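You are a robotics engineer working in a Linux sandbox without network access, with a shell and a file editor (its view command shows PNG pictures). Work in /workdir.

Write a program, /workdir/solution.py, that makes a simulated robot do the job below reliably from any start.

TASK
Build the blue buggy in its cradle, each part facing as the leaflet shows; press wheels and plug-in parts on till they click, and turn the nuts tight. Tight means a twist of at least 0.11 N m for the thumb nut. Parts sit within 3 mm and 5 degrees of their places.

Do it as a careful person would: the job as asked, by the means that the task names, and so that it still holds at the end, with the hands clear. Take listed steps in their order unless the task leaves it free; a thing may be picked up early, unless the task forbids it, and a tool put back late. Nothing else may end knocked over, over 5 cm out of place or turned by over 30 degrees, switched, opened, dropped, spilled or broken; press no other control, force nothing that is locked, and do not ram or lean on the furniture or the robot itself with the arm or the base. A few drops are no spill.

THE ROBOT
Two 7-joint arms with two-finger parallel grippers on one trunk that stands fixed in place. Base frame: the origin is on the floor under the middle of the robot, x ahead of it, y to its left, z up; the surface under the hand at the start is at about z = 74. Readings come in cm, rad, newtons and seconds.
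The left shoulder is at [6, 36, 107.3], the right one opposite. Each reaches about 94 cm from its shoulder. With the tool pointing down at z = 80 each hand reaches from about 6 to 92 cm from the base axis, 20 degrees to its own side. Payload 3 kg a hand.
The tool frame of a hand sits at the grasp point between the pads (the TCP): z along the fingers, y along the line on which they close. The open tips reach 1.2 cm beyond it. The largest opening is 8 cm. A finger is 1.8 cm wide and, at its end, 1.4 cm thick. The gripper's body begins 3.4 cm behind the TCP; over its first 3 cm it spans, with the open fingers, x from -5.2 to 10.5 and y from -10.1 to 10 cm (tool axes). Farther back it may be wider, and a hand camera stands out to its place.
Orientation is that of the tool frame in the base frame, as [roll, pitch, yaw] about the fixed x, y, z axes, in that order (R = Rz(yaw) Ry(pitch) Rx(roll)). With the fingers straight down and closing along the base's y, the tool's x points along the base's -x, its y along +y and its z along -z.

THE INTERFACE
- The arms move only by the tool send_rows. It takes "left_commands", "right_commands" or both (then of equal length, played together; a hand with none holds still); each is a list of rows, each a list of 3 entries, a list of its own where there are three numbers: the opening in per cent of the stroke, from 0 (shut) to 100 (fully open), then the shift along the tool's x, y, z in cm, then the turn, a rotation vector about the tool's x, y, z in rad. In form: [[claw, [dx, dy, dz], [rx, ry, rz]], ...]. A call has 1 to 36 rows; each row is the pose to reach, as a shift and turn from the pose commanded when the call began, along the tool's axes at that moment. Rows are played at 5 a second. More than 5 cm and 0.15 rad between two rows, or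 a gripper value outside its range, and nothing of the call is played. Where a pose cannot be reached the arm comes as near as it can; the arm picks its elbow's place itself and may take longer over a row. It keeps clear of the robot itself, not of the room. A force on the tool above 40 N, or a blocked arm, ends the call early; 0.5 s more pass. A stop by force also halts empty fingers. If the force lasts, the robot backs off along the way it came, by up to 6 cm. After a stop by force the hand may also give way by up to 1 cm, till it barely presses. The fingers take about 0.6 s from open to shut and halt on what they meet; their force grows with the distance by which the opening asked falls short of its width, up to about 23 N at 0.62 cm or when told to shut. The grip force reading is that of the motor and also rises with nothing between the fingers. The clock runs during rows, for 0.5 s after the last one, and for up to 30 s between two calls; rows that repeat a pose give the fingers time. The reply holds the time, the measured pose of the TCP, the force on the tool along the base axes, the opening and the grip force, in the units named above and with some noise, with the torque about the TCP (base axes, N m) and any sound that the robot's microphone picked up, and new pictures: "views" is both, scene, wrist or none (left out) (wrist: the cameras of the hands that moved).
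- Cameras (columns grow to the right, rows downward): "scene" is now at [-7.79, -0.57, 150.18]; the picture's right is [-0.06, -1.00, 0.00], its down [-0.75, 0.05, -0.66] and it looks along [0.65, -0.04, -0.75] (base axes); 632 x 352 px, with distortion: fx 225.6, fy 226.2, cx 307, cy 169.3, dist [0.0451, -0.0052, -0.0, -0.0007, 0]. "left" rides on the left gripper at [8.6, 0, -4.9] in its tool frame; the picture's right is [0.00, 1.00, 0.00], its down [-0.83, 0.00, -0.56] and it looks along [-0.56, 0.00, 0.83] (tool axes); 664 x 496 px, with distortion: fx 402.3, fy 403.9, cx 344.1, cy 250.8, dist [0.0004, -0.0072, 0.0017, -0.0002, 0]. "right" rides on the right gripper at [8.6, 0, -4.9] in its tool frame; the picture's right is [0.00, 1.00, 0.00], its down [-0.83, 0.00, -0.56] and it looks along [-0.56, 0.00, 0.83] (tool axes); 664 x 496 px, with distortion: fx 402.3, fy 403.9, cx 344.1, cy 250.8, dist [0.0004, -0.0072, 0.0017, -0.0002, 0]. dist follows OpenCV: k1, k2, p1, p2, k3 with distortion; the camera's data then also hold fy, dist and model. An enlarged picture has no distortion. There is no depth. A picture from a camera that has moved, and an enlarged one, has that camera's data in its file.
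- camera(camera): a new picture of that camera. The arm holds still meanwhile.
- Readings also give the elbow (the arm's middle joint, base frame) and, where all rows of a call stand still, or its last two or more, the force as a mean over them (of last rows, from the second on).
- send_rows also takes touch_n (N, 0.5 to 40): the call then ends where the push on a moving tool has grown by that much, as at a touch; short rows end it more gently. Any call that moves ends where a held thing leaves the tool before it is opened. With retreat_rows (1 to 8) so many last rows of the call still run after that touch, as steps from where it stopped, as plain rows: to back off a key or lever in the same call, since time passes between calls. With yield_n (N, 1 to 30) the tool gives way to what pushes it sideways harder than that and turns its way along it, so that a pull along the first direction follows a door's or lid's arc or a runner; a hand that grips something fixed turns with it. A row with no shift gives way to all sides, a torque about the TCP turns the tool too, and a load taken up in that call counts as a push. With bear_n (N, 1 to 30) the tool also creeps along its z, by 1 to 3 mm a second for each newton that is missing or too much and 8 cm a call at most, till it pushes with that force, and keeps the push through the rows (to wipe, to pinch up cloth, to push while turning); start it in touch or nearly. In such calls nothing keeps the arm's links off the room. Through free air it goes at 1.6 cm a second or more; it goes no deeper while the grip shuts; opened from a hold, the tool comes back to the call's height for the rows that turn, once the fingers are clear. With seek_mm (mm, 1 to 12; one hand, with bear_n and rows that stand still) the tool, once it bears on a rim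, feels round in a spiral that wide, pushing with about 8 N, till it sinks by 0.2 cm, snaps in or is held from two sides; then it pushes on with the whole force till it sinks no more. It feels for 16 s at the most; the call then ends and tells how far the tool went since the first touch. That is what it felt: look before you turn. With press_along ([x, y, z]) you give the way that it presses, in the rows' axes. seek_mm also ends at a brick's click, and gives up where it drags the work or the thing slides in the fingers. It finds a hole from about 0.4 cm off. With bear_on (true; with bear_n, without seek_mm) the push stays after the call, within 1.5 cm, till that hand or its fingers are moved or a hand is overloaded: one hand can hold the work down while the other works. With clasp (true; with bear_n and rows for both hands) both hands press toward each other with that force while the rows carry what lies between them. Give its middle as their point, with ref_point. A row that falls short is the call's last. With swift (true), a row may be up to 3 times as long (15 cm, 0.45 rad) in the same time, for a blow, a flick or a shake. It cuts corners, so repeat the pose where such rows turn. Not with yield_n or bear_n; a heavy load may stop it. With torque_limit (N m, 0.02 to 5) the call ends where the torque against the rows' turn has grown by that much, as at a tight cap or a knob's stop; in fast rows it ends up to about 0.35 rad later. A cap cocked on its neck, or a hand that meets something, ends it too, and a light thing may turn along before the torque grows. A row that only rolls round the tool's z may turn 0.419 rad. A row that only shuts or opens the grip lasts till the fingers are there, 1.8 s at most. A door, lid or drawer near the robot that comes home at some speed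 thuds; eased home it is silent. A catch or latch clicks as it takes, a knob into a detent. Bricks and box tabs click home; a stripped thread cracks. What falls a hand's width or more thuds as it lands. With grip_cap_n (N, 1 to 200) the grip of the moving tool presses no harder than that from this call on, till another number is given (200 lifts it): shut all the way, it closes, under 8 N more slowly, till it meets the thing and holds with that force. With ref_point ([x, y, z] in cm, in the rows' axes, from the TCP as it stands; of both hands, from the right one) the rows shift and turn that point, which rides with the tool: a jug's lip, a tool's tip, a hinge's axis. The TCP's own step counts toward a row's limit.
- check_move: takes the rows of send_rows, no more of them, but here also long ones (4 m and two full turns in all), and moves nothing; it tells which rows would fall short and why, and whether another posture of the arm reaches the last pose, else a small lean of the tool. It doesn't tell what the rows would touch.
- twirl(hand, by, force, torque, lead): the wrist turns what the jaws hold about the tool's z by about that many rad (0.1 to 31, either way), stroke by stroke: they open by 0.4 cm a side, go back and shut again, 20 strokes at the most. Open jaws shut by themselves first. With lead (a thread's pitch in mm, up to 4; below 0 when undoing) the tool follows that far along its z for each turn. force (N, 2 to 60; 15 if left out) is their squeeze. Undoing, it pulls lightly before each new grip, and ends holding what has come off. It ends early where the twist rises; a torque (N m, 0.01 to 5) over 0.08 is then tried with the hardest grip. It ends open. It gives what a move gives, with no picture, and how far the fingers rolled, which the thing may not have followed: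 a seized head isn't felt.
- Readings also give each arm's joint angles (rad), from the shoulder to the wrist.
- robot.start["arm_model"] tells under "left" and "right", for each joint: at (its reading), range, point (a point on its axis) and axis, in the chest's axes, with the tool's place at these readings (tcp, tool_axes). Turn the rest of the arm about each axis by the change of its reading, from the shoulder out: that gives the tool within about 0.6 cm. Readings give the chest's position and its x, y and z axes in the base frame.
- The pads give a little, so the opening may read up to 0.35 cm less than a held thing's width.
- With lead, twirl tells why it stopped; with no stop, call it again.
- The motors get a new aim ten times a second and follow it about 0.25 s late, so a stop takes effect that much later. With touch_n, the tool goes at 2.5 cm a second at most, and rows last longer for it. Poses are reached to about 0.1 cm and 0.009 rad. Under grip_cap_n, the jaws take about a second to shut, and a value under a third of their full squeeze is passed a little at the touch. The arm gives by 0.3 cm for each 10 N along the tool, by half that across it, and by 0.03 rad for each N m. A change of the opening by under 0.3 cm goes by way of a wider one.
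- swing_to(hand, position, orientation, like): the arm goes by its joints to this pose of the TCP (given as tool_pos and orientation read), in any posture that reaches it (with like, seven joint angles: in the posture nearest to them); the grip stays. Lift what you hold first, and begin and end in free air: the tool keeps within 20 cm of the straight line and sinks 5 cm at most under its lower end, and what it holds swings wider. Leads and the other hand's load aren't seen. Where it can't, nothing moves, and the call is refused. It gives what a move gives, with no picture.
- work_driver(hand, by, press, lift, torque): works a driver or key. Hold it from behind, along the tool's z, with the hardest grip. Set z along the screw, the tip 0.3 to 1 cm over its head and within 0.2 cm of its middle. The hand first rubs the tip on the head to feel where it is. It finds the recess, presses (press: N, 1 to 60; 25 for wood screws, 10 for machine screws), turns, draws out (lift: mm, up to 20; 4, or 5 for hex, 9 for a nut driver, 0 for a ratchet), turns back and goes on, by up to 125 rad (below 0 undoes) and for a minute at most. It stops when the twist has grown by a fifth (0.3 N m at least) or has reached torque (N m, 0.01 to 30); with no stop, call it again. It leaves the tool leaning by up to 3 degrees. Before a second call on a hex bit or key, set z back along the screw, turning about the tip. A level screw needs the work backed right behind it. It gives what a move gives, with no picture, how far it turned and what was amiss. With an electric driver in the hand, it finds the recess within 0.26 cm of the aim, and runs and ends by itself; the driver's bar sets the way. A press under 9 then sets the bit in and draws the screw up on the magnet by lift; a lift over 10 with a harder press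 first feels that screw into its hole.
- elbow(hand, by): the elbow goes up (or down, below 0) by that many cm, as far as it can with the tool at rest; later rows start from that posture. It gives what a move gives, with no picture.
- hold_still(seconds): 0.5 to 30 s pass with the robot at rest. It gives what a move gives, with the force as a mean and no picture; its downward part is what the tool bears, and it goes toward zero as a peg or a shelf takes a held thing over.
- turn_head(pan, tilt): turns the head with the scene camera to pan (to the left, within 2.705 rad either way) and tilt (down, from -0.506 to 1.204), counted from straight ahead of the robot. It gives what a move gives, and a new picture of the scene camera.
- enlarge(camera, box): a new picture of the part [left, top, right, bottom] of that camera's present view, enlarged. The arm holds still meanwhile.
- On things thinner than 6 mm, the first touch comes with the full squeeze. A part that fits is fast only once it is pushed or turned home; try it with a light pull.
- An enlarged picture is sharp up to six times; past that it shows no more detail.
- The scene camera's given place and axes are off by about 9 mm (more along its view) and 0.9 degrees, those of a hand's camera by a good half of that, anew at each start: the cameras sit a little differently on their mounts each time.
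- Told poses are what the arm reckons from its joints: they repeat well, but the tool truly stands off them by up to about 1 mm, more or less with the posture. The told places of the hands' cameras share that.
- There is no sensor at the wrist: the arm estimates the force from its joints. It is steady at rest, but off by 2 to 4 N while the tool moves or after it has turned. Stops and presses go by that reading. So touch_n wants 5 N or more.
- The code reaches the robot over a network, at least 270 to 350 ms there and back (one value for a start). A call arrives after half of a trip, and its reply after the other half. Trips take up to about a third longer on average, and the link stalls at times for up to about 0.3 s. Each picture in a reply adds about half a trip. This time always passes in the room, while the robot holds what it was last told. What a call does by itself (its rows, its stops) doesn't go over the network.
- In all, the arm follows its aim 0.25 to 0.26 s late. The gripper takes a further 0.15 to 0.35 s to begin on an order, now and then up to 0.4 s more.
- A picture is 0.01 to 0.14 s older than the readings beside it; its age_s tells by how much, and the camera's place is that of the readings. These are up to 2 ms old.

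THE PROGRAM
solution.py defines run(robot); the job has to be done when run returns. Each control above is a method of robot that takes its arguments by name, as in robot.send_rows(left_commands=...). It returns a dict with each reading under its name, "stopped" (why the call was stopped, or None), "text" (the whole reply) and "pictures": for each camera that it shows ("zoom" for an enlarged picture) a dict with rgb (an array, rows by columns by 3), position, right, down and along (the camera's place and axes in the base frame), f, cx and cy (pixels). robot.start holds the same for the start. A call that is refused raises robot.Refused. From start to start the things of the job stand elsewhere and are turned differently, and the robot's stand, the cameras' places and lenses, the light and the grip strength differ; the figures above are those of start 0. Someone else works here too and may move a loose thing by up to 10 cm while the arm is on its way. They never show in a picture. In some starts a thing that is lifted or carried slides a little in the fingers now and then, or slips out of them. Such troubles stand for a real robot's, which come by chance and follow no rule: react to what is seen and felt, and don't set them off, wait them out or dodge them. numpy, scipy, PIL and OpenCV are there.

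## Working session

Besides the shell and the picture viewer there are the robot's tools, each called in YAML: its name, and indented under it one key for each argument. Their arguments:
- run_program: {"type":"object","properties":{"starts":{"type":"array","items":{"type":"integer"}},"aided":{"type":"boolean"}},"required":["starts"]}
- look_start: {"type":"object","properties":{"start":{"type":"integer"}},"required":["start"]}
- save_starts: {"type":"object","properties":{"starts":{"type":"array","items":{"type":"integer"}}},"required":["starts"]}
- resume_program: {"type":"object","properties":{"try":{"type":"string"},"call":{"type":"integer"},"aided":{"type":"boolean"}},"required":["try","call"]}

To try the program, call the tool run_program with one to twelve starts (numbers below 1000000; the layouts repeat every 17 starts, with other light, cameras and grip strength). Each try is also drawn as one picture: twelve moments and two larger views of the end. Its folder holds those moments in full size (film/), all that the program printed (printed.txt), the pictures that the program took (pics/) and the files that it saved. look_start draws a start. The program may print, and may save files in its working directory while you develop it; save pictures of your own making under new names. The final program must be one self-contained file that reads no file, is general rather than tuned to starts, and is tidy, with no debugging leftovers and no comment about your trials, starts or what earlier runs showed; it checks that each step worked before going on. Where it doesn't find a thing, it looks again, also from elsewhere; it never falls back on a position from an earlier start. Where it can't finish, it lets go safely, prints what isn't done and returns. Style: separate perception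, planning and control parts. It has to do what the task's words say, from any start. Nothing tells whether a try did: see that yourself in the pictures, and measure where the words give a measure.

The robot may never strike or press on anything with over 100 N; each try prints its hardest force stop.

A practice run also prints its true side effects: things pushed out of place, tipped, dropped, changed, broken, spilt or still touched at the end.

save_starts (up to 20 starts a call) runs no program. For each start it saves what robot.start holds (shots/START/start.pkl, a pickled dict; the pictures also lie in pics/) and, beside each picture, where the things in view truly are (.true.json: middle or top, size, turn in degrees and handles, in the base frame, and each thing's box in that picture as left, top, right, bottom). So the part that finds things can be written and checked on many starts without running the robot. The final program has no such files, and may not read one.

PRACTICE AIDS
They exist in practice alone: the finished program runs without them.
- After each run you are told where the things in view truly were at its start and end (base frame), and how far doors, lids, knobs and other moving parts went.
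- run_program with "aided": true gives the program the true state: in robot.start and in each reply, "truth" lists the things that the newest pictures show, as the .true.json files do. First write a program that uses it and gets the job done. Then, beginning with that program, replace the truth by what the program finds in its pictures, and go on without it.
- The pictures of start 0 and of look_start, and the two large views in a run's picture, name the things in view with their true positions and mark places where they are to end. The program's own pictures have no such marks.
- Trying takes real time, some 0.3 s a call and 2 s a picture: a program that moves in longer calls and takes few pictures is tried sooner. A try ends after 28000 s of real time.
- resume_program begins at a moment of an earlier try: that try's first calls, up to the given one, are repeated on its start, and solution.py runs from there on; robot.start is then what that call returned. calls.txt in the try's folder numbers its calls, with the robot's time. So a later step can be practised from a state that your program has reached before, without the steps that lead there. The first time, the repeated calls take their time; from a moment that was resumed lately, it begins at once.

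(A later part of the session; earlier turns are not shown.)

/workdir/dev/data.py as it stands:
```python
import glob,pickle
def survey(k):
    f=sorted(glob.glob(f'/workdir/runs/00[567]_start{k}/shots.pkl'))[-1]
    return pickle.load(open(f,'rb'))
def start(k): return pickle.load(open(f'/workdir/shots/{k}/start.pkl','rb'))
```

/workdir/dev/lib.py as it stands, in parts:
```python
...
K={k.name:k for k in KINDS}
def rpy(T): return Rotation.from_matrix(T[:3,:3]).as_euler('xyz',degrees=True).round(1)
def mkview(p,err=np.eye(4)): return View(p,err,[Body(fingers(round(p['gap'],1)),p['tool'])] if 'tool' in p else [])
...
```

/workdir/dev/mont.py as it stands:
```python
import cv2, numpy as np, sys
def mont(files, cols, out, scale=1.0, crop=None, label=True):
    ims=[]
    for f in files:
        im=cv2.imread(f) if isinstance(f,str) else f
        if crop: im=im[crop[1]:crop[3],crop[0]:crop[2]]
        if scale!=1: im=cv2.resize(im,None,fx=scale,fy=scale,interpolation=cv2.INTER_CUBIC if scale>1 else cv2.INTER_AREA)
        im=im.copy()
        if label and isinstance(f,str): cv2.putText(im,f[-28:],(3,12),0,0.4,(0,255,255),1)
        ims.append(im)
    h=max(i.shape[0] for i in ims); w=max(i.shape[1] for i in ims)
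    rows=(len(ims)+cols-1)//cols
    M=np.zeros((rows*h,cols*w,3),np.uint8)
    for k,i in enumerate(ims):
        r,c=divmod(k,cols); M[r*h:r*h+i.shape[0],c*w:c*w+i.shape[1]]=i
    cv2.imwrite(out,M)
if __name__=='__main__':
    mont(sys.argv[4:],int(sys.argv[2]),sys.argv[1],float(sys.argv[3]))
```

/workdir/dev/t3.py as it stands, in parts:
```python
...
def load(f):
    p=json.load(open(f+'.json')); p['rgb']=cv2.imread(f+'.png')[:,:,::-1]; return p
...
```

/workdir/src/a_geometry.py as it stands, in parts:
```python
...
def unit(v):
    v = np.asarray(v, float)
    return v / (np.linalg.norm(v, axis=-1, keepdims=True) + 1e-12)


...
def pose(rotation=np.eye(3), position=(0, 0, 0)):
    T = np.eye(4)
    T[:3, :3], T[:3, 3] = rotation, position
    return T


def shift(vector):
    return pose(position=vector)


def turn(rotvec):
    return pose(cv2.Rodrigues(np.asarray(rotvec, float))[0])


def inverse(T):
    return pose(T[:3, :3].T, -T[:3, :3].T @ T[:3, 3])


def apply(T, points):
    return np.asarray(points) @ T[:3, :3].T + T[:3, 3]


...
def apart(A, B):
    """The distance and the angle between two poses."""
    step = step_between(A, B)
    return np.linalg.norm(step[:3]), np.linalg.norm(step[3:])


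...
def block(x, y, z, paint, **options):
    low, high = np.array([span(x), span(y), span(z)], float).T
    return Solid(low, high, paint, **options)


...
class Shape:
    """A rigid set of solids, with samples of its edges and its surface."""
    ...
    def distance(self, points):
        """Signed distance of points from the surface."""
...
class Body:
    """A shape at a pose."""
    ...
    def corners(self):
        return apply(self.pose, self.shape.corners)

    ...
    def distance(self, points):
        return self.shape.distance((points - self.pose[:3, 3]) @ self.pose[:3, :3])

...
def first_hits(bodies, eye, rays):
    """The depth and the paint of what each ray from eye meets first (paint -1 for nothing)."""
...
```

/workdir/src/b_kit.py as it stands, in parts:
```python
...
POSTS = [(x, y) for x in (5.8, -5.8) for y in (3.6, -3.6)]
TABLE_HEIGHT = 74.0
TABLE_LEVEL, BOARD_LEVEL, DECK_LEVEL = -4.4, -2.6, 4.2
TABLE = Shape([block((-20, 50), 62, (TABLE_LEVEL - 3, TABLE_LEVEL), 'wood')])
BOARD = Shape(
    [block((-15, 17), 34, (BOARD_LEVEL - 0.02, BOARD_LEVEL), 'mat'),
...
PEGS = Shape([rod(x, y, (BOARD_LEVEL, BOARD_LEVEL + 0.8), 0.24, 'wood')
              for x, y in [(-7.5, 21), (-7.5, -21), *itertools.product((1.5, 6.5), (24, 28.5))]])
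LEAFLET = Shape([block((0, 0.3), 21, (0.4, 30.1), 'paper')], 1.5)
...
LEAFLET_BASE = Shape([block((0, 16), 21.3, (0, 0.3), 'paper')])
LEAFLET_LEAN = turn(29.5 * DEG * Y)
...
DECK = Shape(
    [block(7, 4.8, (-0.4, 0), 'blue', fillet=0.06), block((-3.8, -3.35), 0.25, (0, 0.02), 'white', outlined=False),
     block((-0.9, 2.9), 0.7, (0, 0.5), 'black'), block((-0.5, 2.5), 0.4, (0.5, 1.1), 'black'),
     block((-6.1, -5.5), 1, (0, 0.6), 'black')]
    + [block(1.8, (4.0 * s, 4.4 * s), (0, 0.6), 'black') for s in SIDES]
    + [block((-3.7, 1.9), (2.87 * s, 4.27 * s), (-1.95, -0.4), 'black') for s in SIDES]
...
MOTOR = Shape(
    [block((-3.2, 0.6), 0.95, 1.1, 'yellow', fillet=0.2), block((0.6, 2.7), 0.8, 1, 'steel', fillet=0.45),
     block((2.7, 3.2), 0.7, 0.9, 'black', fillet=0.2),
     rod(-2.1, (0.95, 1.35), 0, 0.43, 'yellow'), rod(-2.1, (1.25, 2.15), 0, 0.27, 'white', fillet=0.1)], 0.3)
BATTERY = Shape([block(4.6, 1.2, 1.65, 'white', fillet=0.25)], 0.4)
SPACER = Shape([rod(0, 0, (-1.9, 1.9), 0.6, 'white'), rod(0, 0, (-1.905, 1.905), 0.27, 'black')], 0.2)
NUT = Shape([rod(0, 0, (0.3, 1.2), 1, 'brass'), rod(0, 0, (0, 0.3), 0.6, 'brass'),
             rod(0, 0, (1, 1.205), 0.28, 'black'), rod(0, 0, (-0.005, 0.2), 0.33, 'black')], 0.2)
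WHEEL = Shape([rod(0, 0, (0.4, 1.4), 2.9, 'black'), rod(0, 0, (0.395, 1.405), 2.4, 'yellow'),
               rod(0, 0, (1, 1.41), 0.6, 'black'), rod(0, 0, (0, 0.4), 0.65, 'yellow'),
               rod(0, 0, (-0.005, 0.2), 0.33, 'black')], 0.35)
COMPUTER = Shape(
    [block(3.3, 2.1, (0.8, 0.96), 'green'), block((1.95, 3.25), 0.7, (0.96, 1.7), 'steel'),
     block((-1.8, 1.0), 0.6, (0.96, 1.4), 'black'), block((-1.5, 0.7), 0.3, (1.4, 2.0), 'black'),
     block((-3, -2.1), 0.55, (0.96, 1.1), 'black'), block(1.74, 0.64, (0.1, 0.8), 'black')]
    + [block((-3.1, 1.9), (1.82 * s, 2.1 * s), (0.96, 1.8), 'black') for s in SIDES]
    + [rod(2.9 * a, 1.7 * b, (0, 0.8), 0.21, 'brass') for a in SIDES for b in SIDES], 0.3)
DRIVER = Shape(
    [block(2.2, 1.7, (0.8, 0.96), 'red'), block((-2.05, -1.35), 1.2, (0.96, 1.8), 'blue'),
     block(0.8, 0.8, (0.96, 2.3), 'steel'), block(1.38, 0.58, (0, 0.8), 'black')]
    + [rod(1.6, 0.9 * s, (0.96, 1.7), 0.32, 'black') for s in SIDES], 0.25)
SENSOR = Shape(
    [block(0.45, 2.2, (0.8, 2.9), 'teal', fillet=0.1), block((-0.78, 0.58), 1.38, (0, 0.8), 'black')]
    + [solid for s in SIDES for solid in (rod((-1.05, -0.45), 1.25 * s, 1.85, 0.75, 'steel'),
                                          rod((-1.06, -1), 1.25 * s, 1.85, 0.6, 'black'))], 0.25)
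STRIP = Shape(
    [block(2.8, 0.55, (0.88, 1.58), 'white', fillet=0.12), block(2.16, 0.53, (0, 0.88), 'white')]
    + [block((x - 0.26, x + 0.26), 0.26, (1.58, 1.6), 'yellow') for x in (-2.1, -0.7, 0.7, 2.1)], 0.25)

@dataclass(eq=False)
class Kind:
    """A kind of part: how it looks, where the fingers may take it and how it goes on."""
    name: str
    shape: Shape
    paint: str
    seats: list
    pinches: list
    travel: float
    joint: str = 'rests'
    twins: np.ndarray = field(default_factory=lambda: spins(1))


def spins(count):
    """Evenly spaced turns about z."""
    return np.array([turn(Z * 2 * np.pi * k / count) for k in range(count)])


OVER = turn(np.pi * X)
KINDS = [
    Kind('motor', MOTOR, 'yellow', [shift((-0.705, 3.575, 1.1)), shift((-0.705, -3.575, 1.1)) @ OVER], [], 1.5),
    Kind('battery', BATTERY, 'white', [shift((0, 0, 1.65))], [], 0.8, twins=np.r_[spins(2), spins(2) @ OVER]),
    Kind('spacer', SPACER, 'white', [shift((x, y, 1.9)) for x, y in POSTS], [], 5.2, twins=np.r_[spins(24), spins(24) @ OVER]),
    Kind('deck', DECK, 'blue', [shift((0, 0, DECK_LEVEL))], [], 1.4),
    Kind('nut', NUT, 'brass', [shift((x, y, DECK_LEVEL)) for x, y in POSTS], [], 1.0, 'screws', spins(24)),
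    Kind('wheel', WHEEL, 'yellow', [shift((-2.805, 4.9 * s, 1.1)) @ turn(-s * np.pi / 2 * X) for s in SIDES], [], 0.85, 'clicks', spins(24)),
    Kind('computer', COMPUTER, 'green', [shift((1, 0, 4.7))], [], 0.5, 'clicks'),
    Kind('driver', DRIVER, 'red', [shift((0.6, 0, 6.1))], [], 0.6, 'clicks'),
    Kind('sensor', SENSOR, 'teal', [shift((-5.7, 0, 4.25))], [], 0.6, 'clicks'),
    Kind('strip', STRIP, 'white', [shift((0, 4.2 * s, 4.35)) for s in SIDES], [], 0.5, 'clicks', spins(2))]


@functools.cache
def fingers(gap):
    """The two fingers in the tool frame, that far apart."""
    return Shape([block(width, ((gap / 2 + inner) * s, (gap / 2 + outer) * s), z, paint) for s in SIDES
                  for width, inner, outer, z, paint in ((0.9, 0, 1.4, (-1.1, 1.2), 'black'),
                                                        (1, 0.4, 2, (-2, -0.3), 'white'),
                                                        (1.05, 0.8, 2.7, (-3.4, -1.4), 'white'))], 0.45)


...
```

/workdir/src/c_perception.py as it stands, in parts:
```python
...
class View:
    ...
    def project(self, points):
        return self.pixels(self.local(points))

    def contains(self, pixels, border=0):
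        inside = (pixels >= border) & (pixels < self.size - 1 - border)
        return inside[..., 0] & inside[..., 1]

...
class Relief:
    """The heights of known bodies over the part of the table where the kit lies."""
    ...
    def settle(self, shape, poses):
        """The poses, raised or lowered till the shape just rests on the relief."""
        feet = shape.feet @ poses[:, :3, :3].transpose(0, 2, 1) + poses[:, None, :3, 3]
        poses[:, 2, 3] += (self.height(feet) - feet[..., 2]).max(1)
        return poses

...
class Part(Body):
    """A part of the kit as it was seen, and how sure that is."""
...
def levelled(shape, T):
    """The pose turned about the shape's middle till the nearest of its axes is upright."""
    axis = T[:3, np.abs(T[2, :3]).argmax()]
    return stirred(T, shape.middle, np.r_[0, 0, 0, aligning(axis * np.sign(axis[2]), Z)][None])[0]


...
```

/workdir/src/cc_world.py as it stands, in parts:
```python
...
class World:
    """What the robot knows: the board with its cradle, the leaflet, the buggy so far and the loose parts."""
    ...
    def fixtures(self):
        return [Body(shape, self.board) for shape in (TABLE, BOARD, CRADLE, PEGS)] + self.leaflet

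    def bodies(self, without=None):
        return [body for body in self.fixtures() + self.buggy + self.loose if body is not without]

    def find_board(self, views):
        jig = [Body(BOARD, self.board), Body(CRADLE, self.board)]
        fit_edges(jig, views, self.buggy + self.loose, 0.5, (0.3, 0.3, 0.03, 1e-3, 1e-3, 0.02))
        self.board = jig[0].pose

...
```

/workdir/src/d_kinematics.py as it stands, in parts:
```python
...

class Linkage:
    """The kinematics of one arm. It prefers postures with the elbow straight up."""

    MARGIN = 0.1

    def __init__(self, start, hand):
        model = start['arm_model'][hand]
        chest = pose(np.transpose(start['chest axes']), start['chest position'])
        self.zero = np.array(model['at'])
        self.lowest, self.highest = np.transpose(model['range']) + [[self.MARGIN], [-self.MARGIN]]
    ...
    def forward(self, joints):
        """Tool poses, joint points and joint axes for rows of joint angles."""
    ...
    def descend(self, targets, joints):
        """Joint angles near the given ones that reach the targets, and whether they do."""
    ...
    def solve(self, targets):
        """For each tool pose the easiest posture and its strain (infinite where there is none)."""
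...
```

```bash
cd /workdir && python - <<'E'
s=open('src/b_kit.py').read()
i=s.index('@dataclass(eq=False)\nclass Kind')
s=s[:i]+'''@dataclass
class Pinch:
    """A spot at which the pads can take a part, and how far past that spot the fingertips may reach."""
    centre: tuple
    axis: np.ndarray
    width: float
    bites: tuple
    cost: float = 0.0


def spins(count):
    """Evenly spaced turns about z."""
    return np.array([turn(Z * 2 * np.pi * k / count) for k in range(count)])


@dataclass(eq=False)
class Kind:
    """A kind of part: how it looks, where the fingers may take it and how it goes on.

    travel is the length over which it slides home, twins are the turns that leave it as it is,
    and a squat part rights itself if it is set down askew.
    """
    name: str
    shape: Shape
    paint: str
    seats: list
    pinches: list
    travel: float
    joint: str = 'rests'
    twins: np.ndarray = field(default_factory=lambda: spins(1))
    squat: bool = False

    def outward(self, seat):
        """The direction in which the part would come off a seat."""
        return seat[:3, 2] if abs(seat[2, 2]) < 0.5 else Z


OVER = turn(np.pi * X)
ROUND = spins(24)
KINDS = [
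    Kind('motor', MOTOR, 'yellow', [shift((-0.705, 3.575, 1.1)), shift((-0.705, -3.575, 1.1)) @ OVER],
         [Pinch((x, 0, 0.85 * s), Y, 1.9, (0.3, 0.13), cost) for x, cost in ((-2.2, 0.1), (-1.1, 0), (-0.3, 0.1)) for s in SIDES]
         + [Pinch((0, 0, 0), X, 6.4, (0.5,), 0.5), Pinch((-1.1, 0, 0), Z, 2.2, (0.5,), 0.5)],
         1.5, squat=True),
    Kind('battery', BATTERY, 'white', [shift((0, 0, 1.65))],
         [Pinch((x, 0, 1.15 * s), Y, 2.4, (0.4, 0.2), 0.15 * abs(x)) for x in (0, 2, -2) for s in SIDES]
         + [Pinch((2 * s, 0, 0), Z, 3.3, (0.6,), 0.3) for s in SIDES],
         2.3, twins=spins(2)),
    Kind('spacer', SPACER, 'white', [shift((x, y, 1.9)) for x, y in POSTS],
         [Pinch((0, 0, 1.2), Y, 1.2, (0.8, 0.4))],
         5.2, twins=np.r_[ROUND, ROUND @ OVER]),
    Kind('deck', DECK, 'blue', [shift((0, 0, DECK_LEVEL))],
         [Pinch((0.1, 0, 0.3), Y, 1.4, (0.15,))],
         1.6),
    Kind('nut', NUT, 'brass', [shift((x, y, DECK_LEVEL)) for x, y in POSTS],
         [Pinch((0, 0, 0.75), Y, 2, (0.45, 0.2, -0.03))],
         1.0, 'screws', ROUND, squat=True),
    Kind('wheel', WHEEL, 'yellow', [shift((-2.805, 4.9 * s, 1.1)) @ turn(-s * np.pi / 2 * X) for s in SIDES],
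         [Pinch((0, 0, 0.9), Y, 5.8, (0.55, 0.35))],
         0.85, 'clicks', ROUND, squat=True),
    Kind('computer', COMPUTER, 'green', [shift((1, 0, 4.7))],
         [Pinch((0, 0, 1.35), Y, 4.2, (0.6, 0.3)), Pinch((0, 0, 0.9), X, 6.6, (0.5,), 0.6)],
         0.6, 'clicks', squat=True),
    Kind('driver', DRIVER, 'red', [shift((0.6, 0, 6.1))],
         [Pinch((0, 0, 1.8), Y, 1.6, (0.5, 0.25)), Pinch((0, 0, 0.88), Y, 3.4, (0.25,), 0.5),
          Pinch((0, 0, 0.88), X, 4.4, (0.3,), 0.5), Pinch((0, 0, 0.35), Y, 1.16, (0.25,), 0.2)],
         0.6, 'clicks'),
    Kind('sensor', SENSOR, 'teal', [shift((-5.7, 0, 4.25))],
         [Pinch((-0.05, 0, 2.2), Y, 4.4, (0.65, 0.4)), Pinch((-0.3, 0, 2), X, 1.5, (0.7,), 0.6)],
         0.6, 'clicks'),
    Kind('strip', STRIP, 'white', [shift((0, 4.2 * s, 4.35)) for s in SIDES],
         [Pinch((x, 0, 1.15), Y, 1.1, (0.5, 0.25), 0.3 * abs(x)) for x in (0, 2, -2)]
         + [Pinch((0, 0, 1.23), X, 5.6, (0.5,), 0.3)],
         0.5, 'clicks', spins(2), squat=True)]


def finger_thickness(z):
    return np.interp(z, (-2.9, 1.2), (2.65, 1.4))


@functools.cache
def fingers(gap):
    """The two fingers in the tool frame, that far apart."""
    return Shape([block(0.9, (gap / 2 * s, (gap / 2 + finger_thickness(np.mean(z))) * s), z, 'black')
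                  for s in SIDES for z in ((0.4, 1.2), (-1.2, 0.4), (-3.4, -1.2))])


PALM = Shape([block(1.9, 10.1, (-9.5, -3.4), 'white'), block((-5.2, -1.9), 1.6, (-8.2, -4.6), 'black'),
              block((7.6, 10.5), 1.4, (-8, -4.5), 'black'), block((1.9, 7.6), 0.6, (-8, -6), 'black'),
              rod(0, 0, (-16, -9.5), 5, 'white')], 1.0)
CAMERA_MOUNT = shift((8.6, 0, -4.9)) @ turn(-34.2 * DEG * Y) @ turn(90 * DEG * Z)
'''
s=s.replace("BOARD = Shape(","SURROUNDS = Shape([block(90, (65, 90), 90, 'wood'), block(90, (-90, -63), (-9, 28), 'wood')])\nBOARD = Shape(",1)
open('src/b_kit.py','w').write(s)
E
cat > src/e_planning.py <<'E'


@functools.cache
def hand_points(least, most):
    """Rows of a point on the hand and the room it needs, with the fingers sweeping between two gaps."""
    rows = [np.c_[PALM.skin, np.full(len(PALM.skin), 0.45)]]
    for z, side in itertools.product(np.linspace(1.2, -3.4, 12), SIDES):
        x, y = np.meshgrid(np.linspace(-0.9, 0.9, 6), np.linspace(least / 2, most / 2 + finger_thickness(z), 6))
        rim = (z > 1) | (np.abs(x) == x.max()) | (y == y.min()) | (y == y.max())
        rows.append(np.c_[x[rim], side * y[rim], np.tile([z, 0.1], (rim.sum(), 1))])
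    return np.vstack(rows)


def room(tool, points, bodies):
    """The least distance from points on the hand to the bodies, in multiples of what they need, up to 4."""
    least = 4.0
    for body in bodies:
        if np.linalg.norm(body.middle - tool[:3, 3]) < body.shape.radius + 22:
            local = apply(inverse(body.pose) @ tool, points[:, :3])
            near = np.maximum(body.shape.low - local, local - body.shape.high).max(1) < least * points[:, 3]
            if near.any():
                least = min(least, (body.shape.distance(local[near]) / points[near, 3]).min())
    return least


@dataclass(eq=False)
class Grip:
    """A tool pose in a part's axes."""
    pose: np.ndarray
    width: float
    cost: float = 0.0


@functools.cache
def grips(kind):
    """All the ways to hold a part, but for those that its symmetry gives."""
    found, part = [], [Body(kind.shape, np.eye(4))]
    for pinch, side in itertools.product(kind.pinches, SIDES if len(kind.twins) == 1 else [1]):
        closing, approach = side * pinch.axis, Y if pinch.axis[2] else -Z
        square = pose(np.c_[np.cross(closing, approach), closing, approach], pinch.centre)
        for step in range(32):
            anchors = [(0, bite, pinch.bites[0] - bite) for bite in pinch.bites]
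            anchors += [(0.55 * s, 0.33, 0.5) for s in SIDES if step % 8 in (2, 3, 4, 5, 6)]
            for aside, bite, cost in anchors:
                T = square @ turn(Y * step * np.pi / 16) @ shift((aside, 0, bite - 1.2))
                if room(T, hand_points(pinch.width + 0.3, pinch.width + 0.7), part) >= 1:
                    found.append(Grip(T, pinch.width, pinch.cost + cost))
    return found


@dataclass(eq=False)
class Stance:
    """A hand at a tool pose, the arm's posture there, and how far the fingers open."""
    hand: str = None
    tool: np.ndarray = None
    joints: np.ndarray = None
    cost: float = np.inf
    grip: Grip = None
    opening: float = 8.0


class Access:
    """The ways in which one hand can take or leave a part at any one of several poses."""

    TAKING, LEAVING = (1.4, 0.7), (0.9, 0.45)

    def __init__(self, planner, hand, poses, holds, obstacles, plays, costs=0.0):
        self.planner, self.hand, self.holds, self.obstacles, self.plays = planner, hand, holds, obstacles, plays
        self.tools = np.asarray(poses)[None] @ np.array([grip.pose for grip in holds])[:, None]
        lean = np.arccos(np.clip(-self.tools[..., 2, 2], -1, 1))
        level = np.abs(self.tools[..., 2, 1]) < 0.65
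        self.costs = np.where((lean < 72 * DEG) & level, lean ** 2 + costs, np.inf)
        self.bounds = self.costs.min(1)
        self.best = functools.cache(self.choose)

    def choose(self, index):
        """The best stance for one of the grips."""
        grip, best = self.holds[index], Stance()
        possible = np.isfinite(self.costs[index])
        if not possible.any():
            return best
        tools = self.tools[index, possible]
        joints, costs = self.planner.postures(self.hand, tools)
        costs += self.costs[index, possible]
        for k in np.argsort(costs):
            for rank, play in enumerate(self.plays):
                if costs[k] + 0.4 * rank < best.cost - 0.05:
                    opening = min(8, grip.width + play)
                    free = self.free_way(tools[k], hand_points(grip.width + 0.1, opening))
                    cost = costs[k] + 0.4 * rank + 0.12 * (4 - free) ** 2
                    if free >= 1 and cost < best.cost:
                        best = Stance(self.hand, tools[k], joints[k], cost, grip, opening)
        return best

    def free_way(self, tool, points):
        """The least room that the hand has at a pose and on its way up from there."""
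        free = room(tool, points, self.obstacles)
        for height in 2, 5:
            if free >= 1:
                free = min(free, room(above(tool, height), points, self.obstacles))
        return free


def above(tool, distance):
    """The pose that far up from a tool pose, going square to the line on which the fingers close."""
    return shift(distance * unit(Z - tool[2, 1] * tool[:3, 1])) @ tool


@dataclass
class Move:
    """A part's way from where it lies to a seat, or to a free spot if there is no seat."""
    part: Part = None
    take: Stance = None
    leave: Stance = None
    seat: np.ndarray = None
    cost: float = np.inf
    give: Stance = None
    receive: Stance = None


class Planner:
    """Chooses grips, postures, viewpoints and routes."""

    def __init__(self, start, world):
        self.linkages = {hand: Linkage(start, hand) for hand in HANDS}
        self.world, self.failures = world, []

    def walls(self):
        return [Body(SURROUNDS, self.world.board), *self.world.leaflet]

    def obstacles(self, without=None):
        return self.walls()[:1] + self.world.bodies(without)

    def limb_room(self, hand, joints):
        """For rows of joint angles, how far the middle of the arm stays from the walls."""
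        limbs = self.linkages[hand].limbs(joints)
        return np.min([wall.distance(limbs.reshape(-1, 3)).reshape(limbs.shape[:2]) for wall in self.walls()], (0, 2))

    def postures(self, hand, tools):
        """Joint angles for tool poses, with costs that grow near walls and near poses that have failed."""
        joints, costs = self.linkages[hand].solve(tools)
        free = self.limb_room(hand, joints)
        costs += np.where(free < 8, np.inf, 0.2 * np.maximum(0, 12 - free))
        for failed in self.failures:
            if failed.hand == hand:
                costs += 2 * np.exp(-np.sum(((tools - failed.tool) * [2, 2, 2, 0.4]) ** 2, (-2, -1)))
        return joints, costs

    def taking(self, hand, part):
        return Access(self, hand, part.pose @ part.kind.twins, grips(part.kind), self.obstacles(part), Access.TAKING)

    def seating(self, hand, kind, seat, holds=None, without=None):
        holds = holds or grips(kind)
        access = Access(self, hand, self.world.chassis @ seat @ kind.twins, holds, self.obstacles(without), Access.LEAVING)
        if kind.joint == 'screws':
            askew = [grip.pose[2, 2] > -np.cos(8 * DEG) for grip in holds]
            access.costs[askew] = access.bounds[askew] = np.inf
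        return access

    def setting_down(self, hand, kind, holds=None, without=None, turned=np.eye(4)):
        """Access to the freest spot on the board, for a part that is to stand upright there."""
        spot, poses, costs = self.world.free_spot(kind.shape.radius, without), [], []
        tilts = [0 * X] + [22.5 * DEG * axis for axis in (X, -X, Y, -Y) if kind.squat]
        for tilt, spin in itertools.product(tilts, spins(12)):
            T = spin @ turn(tilt) @ turned @ shift(-kind.shape.middle)
            poses.append(shift(spot - Z * apply(T, kind.shape.skin)[:, 2].min()) @ T)
            costs.append(2 * np.linalg.norm(tilt))
        return Access(self, hand, poses, holds or grips(kind), self.obstacles(without), Access.LEAVING, costs)

    def carry(self, options):
        """The best one-handed move, given rows of part, seat, access to take, access to leave and extra cost."""
        queue, best = [], Move()
        for option in options:
            part, _, take, leave, extra = option
            bounds = take.bounds + leave.bounds + [grip.cost + extra for grip in grips(part.kind)]
            queue += [(bounds[k], k, option) for k in np.flatnonzero(np.isfinite(bounds))]
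        for bound, k, (part, seat, take, leave, extra) in sorted(queue, key=lambda entry: entry[0]):
            if bound > 0.7 * best.cost - 0.2:
                break
            cost = extra + take.holds[k].cost + leave.best(k).cost
            if cost + take.bounds[k] < best.cost and cost + take.best(k).cost < best.cost:
                best = Move(part, take.best(k), leave.best(k), seat, cost + take.best(k).cost)
        return best

    def straight_to_seat(self, parts, seats, active=None):
        options = []
        for hand in HANDS:
            takes = [(part, self.taking(hand, part)) for part in parts]
            for seat in seats:
                leave = self.seating(hand, parts[0].kind, seat, without=parts[0] if len(parts) == 1 else None)
                options += [(part, seat, take, leave, 0.15 * (hand != active)) for part, take in takes]
        return self.carry(options)

    def to_free_spot(self, parts, upright=True):
        return self.carry([(part, None, self.taking(hand, part),
                            self.setting_down(hand, part.kind, None, part, np.eye(4) if upright else lying(part)), 0)
                           for part in parts for hand in HANDS])

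    def from_hand_to_hand(self, parts, seats):
        """A move in which one hand takes a part and the other seats it, or else sets it down upright."""
        for seat, part, (giver, taker) in itertools.product([*seats, None], parts, itertools.permutations(HANDS)):
            kind, take = part.kind, self.taking(giver, part)
            leave = self.setting_down(taker, kind, None, part) if seat is None else self.seating(taker, kind, seat, None, part)
            takes, leaves = ([stance for stance in map(access.best, range(len(access.holds))) if stance.cost < 4]
                             for access in (take, leave))
            pairs = [(a.cost + a.grip.cost + b.cost + b.grip.cost + facing[2, 2], a, b, facing)
                     for a, b, twin in itertools.product(takes, leaves, kind.twins[::max(1, len(kind.twins) // 8)])
                     if (facing := inverse(a.grip.pose) @ twin @ b.grip.pose)[2, 2] < 0.05]
            for cost, a, b, facing in sorted(pairs, key=lambda pair: pair[0]):
                giving = [Body(PALM, np.eye(4)), Body(fingers(a.grip.width), np.eye(4)), Body(fingers(a.grip.width + 1), np.eye(4))]
                points = hand_points(b.grip.width, b.grip.width + 1.2)
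                if all(room(facing @ shift(-back * Z), points, giving) > 1.5 for back in (0, 2, 5)):
                    give, receive = self.meeting(a, b, facing)
                    if np.isfinite(give.cost):
                        return Move(part, a, b, seat, cost, give, receive)
        return Move()

    def meeting(self, take, leave, facing):
        """Stances in mid air at which the taker stands to the giver as facing says."""
        side = HANDS[take.hand]
        place = shift((min(48, self.world.board[0, 3] + 3), 0, TABLE_HEIGHT + 31))
        tools = np.concatenate([place @ turn(-side * heading * Z) @ turn((np.pi / 2 + dip) * Y) @ spins(16)
                                for heading in np.radians([50, 70, 90]) for dip in np.radians([0, 20, 45])])
        (first, a), (second, b) = self.postures(take.hand, tools), self.postures(leave.hand, tools @ facing)
        limbs = self.linkages[take.hand].limbs(first)[:, None] - self.linkages[leave.hand].limbs(second)[:, :, None]
        costs = (a + b + 0.3 * np.maximum(0, 22 - np.linalg.norm(limbs, axis=-1).min((1, 2)))
                 + 5 * np.maximum(0, (tools @ facing)[:, 2, 2]) + tools[:, 2, 1] ** 4 + (tools @ facing)[:, 2, 1] ** 4)
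        k = costs.argmin()
        return (Stance(take.hand, tools[k], first[k], costs[k], take.grip, take.grip.width + 1),
                Stance(leave.hand, tools[k] @ facing, second[k], costs[k], leave.grip, min(8, leave.grip.width + 1.2)))

    def in_the_way(self, parts, seats):
        """The loose parts that keep the hands from these parts or from their seats."""
        loose, self.world.loose = self.world.loose, []
        move = self.next_move(parts[:1], seats, clearing=False)
        self.world.loose = loose
        stances = [stance for stance in (move.take, move.leave) if stance]
        return [part for part in loose if part is not move.part and any(
            room(stance.tool, hand_points(stance.grip.width, stance.opening), [part]) < 2 for stance in stances)]

    def next_move(self, parts, seats, active=None, clearing=True):
        """The simplest move that brings one of these like parts to one of the seats, or nearer to that."""
        move = self.straight_to_seat(parts, seats, active)
        if move.cost < 6:
            return move
        kind = parts[0].kind
        spot = self.world.free_spot(kind.shape.radius) - Z * kind.shape.low[2]
        if self.straight_to_seat([Part(kind.shape, shift(spot), kind)], seats).cost < move.cost - 3:
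            move = self.to_free_spot(parts)
            if not move.part:
                move = self.from_hand_to_hand(parts, seats)
        if clearing and not move.part:
            move = self.to_free_spot(self.in_the_way(parts, seats), upright=False)
        return move

    def viewpoint(self, hand, target, heading, elevation, distance, leeway=1.0):
        """A stance from which the hand's camera looks at a point about as asked, and sees it."""
        tools, costs = [], []
        for aside, up, back in itertools.product(np.arange(-6, 6) * 30 * DEG, (0, 12 * DEG, -10 * DEG), (0, 6)):
            aim = turn((heading + aside) * Z) @ turn((np.pi / 2 + elevation + up) * Y) @ turn(np.pi / 2 * Z)
            tools.append(shift(target) @ aim @ shift(-(distance + back) * Z) @ inverse(CAMERA_MOUNT))
            costs.append((aside / leeway) ** 2 + 2 * abs(up) + back / 15)
        tools = np.array(tools)
        joints, strain = self.postures(hand, tools)
        others = [body for body in self.world.bodies() if body.distance(target[None])[0] > 0.4]
        sight = unit((tools @ CAMERA_MOUNT)[:, :3, 3] - target)
        costs = strain + costs + 2 * (first_hits(others, target, sight)[0] < distance)
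        for k in np.argsort(costs)[:np.isfinite(costs).sum()]:
            if room(tools[k], hand_points(8, 8) + [0, 0, 0, 2.5], self.obstacles()) >= 1:
                return Stance(hand, tools[k], joints[k], costs[k])
        return Stance()

    def resting(self, hand):
        """A stance out of the other arm's way."""
        tools = np.array([shift((x, y * HANDS[hand], TABLE_HEIGHT + 34)) @ turn(np.pi * Y) for x, y in ((34, 40), (36, 35), (38, 30))])
        joints, costs = self.postures(hand, tools)
        k = np.argmin(costs + [0, 0.3, 0.6])
        return Stance(hand, tools[k], joints[k], costs[k])

    def aloft(self, tool, points):
        """The tool pose, raised if need be till these points on the hand pass over everything on the table."""
        top = max(body.corners[:, 2].max() for body in self.world.buggy + self.world.loose)
        return shift(Z * max(0, top + 2.5 - apply(tool, points[:, :3])[:, 2].min())) @ tool

    def route(self, hand, start, goal, points, others, splits=3):
        """Postures by which an arm swings to a goal with these points on its hand clear, or None."""
        linkage, obstacles = self.linkages[hand], self.obstacles() + others
        path = np.linspace(start, goal, 5 + 2 * int(np.abs(goal - start).max() / 0.25))
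        tools = linkage.forward(path)[0]
        line = np.linspace(tools[0, :3, 3], tools[-1, :3, 3], len(path))
        free = [room(tool, points + [0, 0, 0, 1.2], obstacles) for tool in tools]
        limb_room = self.limb_room(hand, path)
        if (min(free) >= min(1, 0.8 * free[0], 0.8 * free[-1]) and limb_room.min() >= min(8, limb_room[0] - 0.5)
                and np.abs(tools[:, :3, 3] - line).max() < 12 and tools[:, 2, 3].min() > line[:, 2].min() - 3.5):
            return [goal]
        middle = len(path) // 2
        for offset in itertools.product((0, -6, -14), (0, -8 * HANDS[hand]), (1, 6, 12)) if splits else ():
            tool = pose(tools[middle, :3, :3], line[middle] + offset)
            joints, reached = linkage.descend(tool[None], path[[middle]])
            if reached[0] and room(tool, points + [0, 0, 0, 3], obstacles) >= 1 and self.limb_room(hand, joints)[0] > 9:
                halves = [self.route(hand, *ends, points, others, splits - 1) for ends in ((start, joints[0]), (joints[0], goal))]
                return halves[0] + halves[1] if all(halves) else None
        return None


def lying(part):
    """The turn of a part as it would lie flat, the same way up as now."""
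    return pose(levelled(part.shape, part.pose)[:3, :3])
E
python - <<'E'
s=open('/workdir/src/d_kinematics.py').read()
s=s.replace("\nclass Linkage:","\nHANDS = {'left': 1, 'right': -1}\n\n\nclass Linkage:")
open('/workdir/src/d_kinematics.py','w').write(s)
s=open('/workdir/src/cc_world.py').read()
s=s.replace("    def find_board(",'''    def free_spot(self, radius, without=None):
        """A point on the board, clear of the wheels' way, where a part of that radius has room."""
        local = np.array([(x, y * s, BOARD_LEVEL) for x in np.linspace(radius - 14, 13 - radius, 12)
                          for y in np.linspace(12, 32 - radius, 12) for s in SIDES if y > 18 + radius or abs(x + 3) > 3 + radius]
                         or [(0, 22 * s, BOARD_LEVEL) for s in SIDES])
        spots = apply(self.board, local)
        free = np.min([body.distance(spots + Z) + (body.shape is PEGS) for body in self.bodies(without)[2:]], 0)
        return spots[np.argmax(np.minimum(free, radius + 4) - 0.08 * np.hypot(spots[:, 0] - 45, spots[:, 1]))]

    def find_board(''')
open('/workdir/src/cc_world.py','w').write(s)
E
cat > dev/t22.py <<'E'
exec(open('/workdir/dev/lib.py').read())
def desc(s):
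    T=s.tool; return '%s lean %2.0f w%.1f+%.1f c%.1f+%.1f'%(s.hand[0],np.arccos(np.clip(-T[2,2],-1,1))/DEG,s.grip.width,s.opening-s.grip.width,s.cost,s.grip.cost)
for k in map(int,sys.argv[2:]):
    c,err,b,l,P=pickle.load(open(f'/workdir/dev/stock{k}.pkl','rb'))
    w=World(c); w.leaflet=[Body(LEAFLET,l),Body(LEAFLET_BASE,l@inverse(LEAFLET_LEAN))]; w.loose=[Part(K[n].shape,T,K[n]) for n,T in P]
    pl=Planner(start_data(k),w); active=None; t0=time.time()
    for kind in KINDS:
        seats=list(kind.seats)
        for it in range(8):
            parts=[p for p in w.loose if p.kind is kind]
            if not parts or not seats: break
            t=time.time(); m=pl.next_move(parts,seats,active)
            if not m.part: print(k,kind.name,'NO PLAN',[(p.middle,rpy(p.pose)) for p in parts],'%.1fs'%(time.time()-t)); break
            if m.cost>float(sys.argv[1]) or m.seat is None or m.give: print(k,m.part.kind.name,(m.part.middle-c[:3,3]).round(),'|',desc(m.take),'|',desc(m.leave),'SPOT' if m.seat is None else m.seat[:2,3],'HANDOVER %.1f'%m.give.cost if m.give else '','%.1fs'%(time.time()-t))
            active=m.leave.hand
            if m.seat is None: m.part.pose=Relief(w.fixtures(),c[:3,3]).settle(m.part.shape,levelled(m.part.shape,m.leave.tool@inverse(m.leave.grip.pose))[None])[0]
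            else: w.loose.remove(m.part); seats=[s for s in seats if s is not m.seat]; w.buggy.append(Body(kind.shape,c@m.seat))
        for s in seats: w.buggy.append(Body(kind.shape,c@s))
        w.loose=[p for p in w.loose if p.kind is not kind]
    print(k,'%.0fs'%(time.time()-t0),flush=True)
E
time python dev/t22.py 0 0
```

```text
0 motor [-6. 13. -2.] | l lean  0 w1.9+1.4 c0.6+0.3 | l lean  0 w1.9+0.9 c0.1+0.3 [-0.7   3.58]  5.1s
0 motor [ -6. -13.  -1.] | l lean  0 w1.9+1.4 c0.7+0.3 | l lean  0 w1.9+0.9 c0.1+0.3 [-0.7  -3.58]  2.2s
0 battery [-13.   5.  -1.] | l lean 11 w2.4+1.4 c0.3+0.3 | r lean  0 w2.4+0.9 c0.0+0.2 [0. 0.] HANDOVER 1.2 7.8s
0 spacer [11. -7. -1.] | r lean  0 w1.2+1.4 c0.0+0.0 | r lean  0 w1.2+0.9 c0.0+0.0 [5.8 3.6]  0.9s
0 spacer [-14.  25.  -1.] | r lean  0 w1.2+1.4 c0.0+0.0 | r lean  0 w1.2+0.9 c0.0+0.0 [ 5.8 -3.6]  0.7s
0 spacer [-17.  27.  -3.] | r lean  0 w1.2+1.4 c0.0+0.0 | r lean  0 w1.2+0.9 c0.0+0.0 [-5.8  3.6]  0.5s
0 spacer [ 5. 34. -1.] | l lean  0 w1.2+1.4 c0.0+0.0 | l lean  0 w1.2+0.9 c0.0+0.0 [-5.8 -3.6]  0.8s
0 deck [  7. -15.  -1.] | l lean  0 w1.4+1.4 c0.6+0.0 | l lean  0 w1.4+0.9 c0.0+0.0 [0. 0.]  0.3s
0 nut [ 0. 23. -2.] | l lean  0 w2.0+1.4 c0.1+0.0 | l lean  0 w2.0+0.9 c0.1+0.0 [5.8 3.6]  0.6s
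0 nut [ 1. 33. -2.] | l lean  0 w2.0+1.4 c0.2+0.0 | l lean  0 w2.0+0.9 c0.1+0.0 [ 5.8 -3.6]  0.5s
0 nut [-5. 19. -2.] | l lean  0 w2.0+1.4 c0.1+0.0 | l lean  0 w2.0+0.9 c0.1+0.0 [-5.8  3.6]  0.4s
0 nut [-12.  16.  -2.] | r lean  0 w2.0+1.4 c0.1+0.0 | r lean  0 w2.0+0.9 c0.1+0.0 [-5.8 -3.6]  0.4s
0 wheel [  3. -36.  -3.] | r lean 36 w5.8+1.4 c1.1+0.0 | r lean 34 w5.8+0.9 c0.8+0.0 [-2.81 -4.9 ]  1.8s
0 wheel [21. 32. -4.] | l lean 23 w5.8+1.4 c0.9+0.2 | l lean 67 w5.8+0.9 c2.2+0.2 [-2.81  4.9 ]  3.6s
0 computer [-12.  -6.  -2.] | l lean 23 w4.2+1.4 c0.3+0.0 | l lean 22 w4.2+0.9 c0.2+0.0 [1. 0.]  0.6s
0 driver [-12. -24.  -1.] | l lean  0 w1.6+1.4 c0.2+0.0 | l lean  0 w1.6+0.9 c0.0+0.0 [0.6 0. ]  0.2s
0 sensor [ 14. -37.  -3.] | r lean  0 w4.4+1.4 c0.1+0.0 | r lean  0 w4.4+0.9 c0.0+0.0 [-5.7  0. ]  0.3s
0 strip [ 2. 39. -4.] | l lean 11 w5.6+0.7 c0.5+0.3 | l lean 11 w5.6+0.5 c0.5+0.3 [ 0.  -4.2]  3.0s
0 strip [11.  2. -2.] | l lean  0 w1.1+1.4 c0.8+0.6 | l lean  0 w1.1+0.9 c0.0+0.6 SPOT  12.0s
0 strip [-11. -12.  -2.] | l lean  0 w5.6+1.4 c0.0+0.3 | l lean  0 w5.6+0.5 c0.6+0.3 [0.  4.2]  0.5s
0 42s
real	0m43.048s
user	0m42.867s
sys	0m0.092s
```

```bash
cd /workdir && cat > dev/t23.py <<'E'
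exec(open('/workdir/dev/lib.py').read())
ims=[]; prof=[]
for k in (0,1,3,5,10,12,14):
    S=survey_data(k)[:-1]; c,err,b,l,P=pickle.load(open(f'/workdir/dev/stock{k}.pkl','rb'))
    T=[T for n,T in P if n=='battery'][0]
    if T[2,2]<-0.5: T=T@OVER
    V=[mkview(p,err[p['hand']]) for p in S]
    for F in T@spins(2):
        x,z=np.meshgrid(np.arange(-4.6,4.6,0.03),np.arange(1.65,-1.65,-0.03)); pts=apply(F,np.dstack([x,np.full(x.shape,-1.2),z]))
        sc=lambda v:unit(v.eye-F[:3,3])@-F[:3,1]/np.linalg.norm(v.eye-F[:3,3])*v.contains(v.project(pts)).all()
        v=max(V,key=sc); im=cv2.remap(v.rgb,np.float32(v.project(pts)),None,cv2.INTER_CUBIC); ims.append(np.uint8(np.clip(im[:,:,::-1]*(170/np.median(im)),0,255)))
mont(ims,4,'/workdir/dev/v.png')
E
python dev/t23.py
```

```text
/workdir/dev/t23.py:11: RuntimeWarning: divide by zero encountered in scalar divide
  v=max(V,key=sc); im=cv2.remap(v.rgb,np.float32(v.project(pts)),None,cv2.INTER_CUBIC); ims.append(np.uint8(np.clip(im[:,:,::-1]*(170/np.median(im)),0,255)))
/workdir/dev/t23.py:11: RuntimeWarning: invalid value encountered in multiply
  v=max(V,key=sc); im=cv2.remap(v.rgb,np.float32(v.project(pts)),None,cv2.INTER_CUBIC); ims.append(np.uint8(np.clip(im[:,:,::-1]*(170/np.median(im)),0,255)))
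/workdir/dev/t23.py:11: RuntimeWarning: invalid value encountered in cast
  v=max(V,key=sc); im=cv2.remap(v.rgb,np.float32(v.project(pts)),None,cv2.INTER_CUBIC); ims.append(np.uint8(np.clip(im[:,:,::-1]*(170/np.median(im)),0,255)))
```

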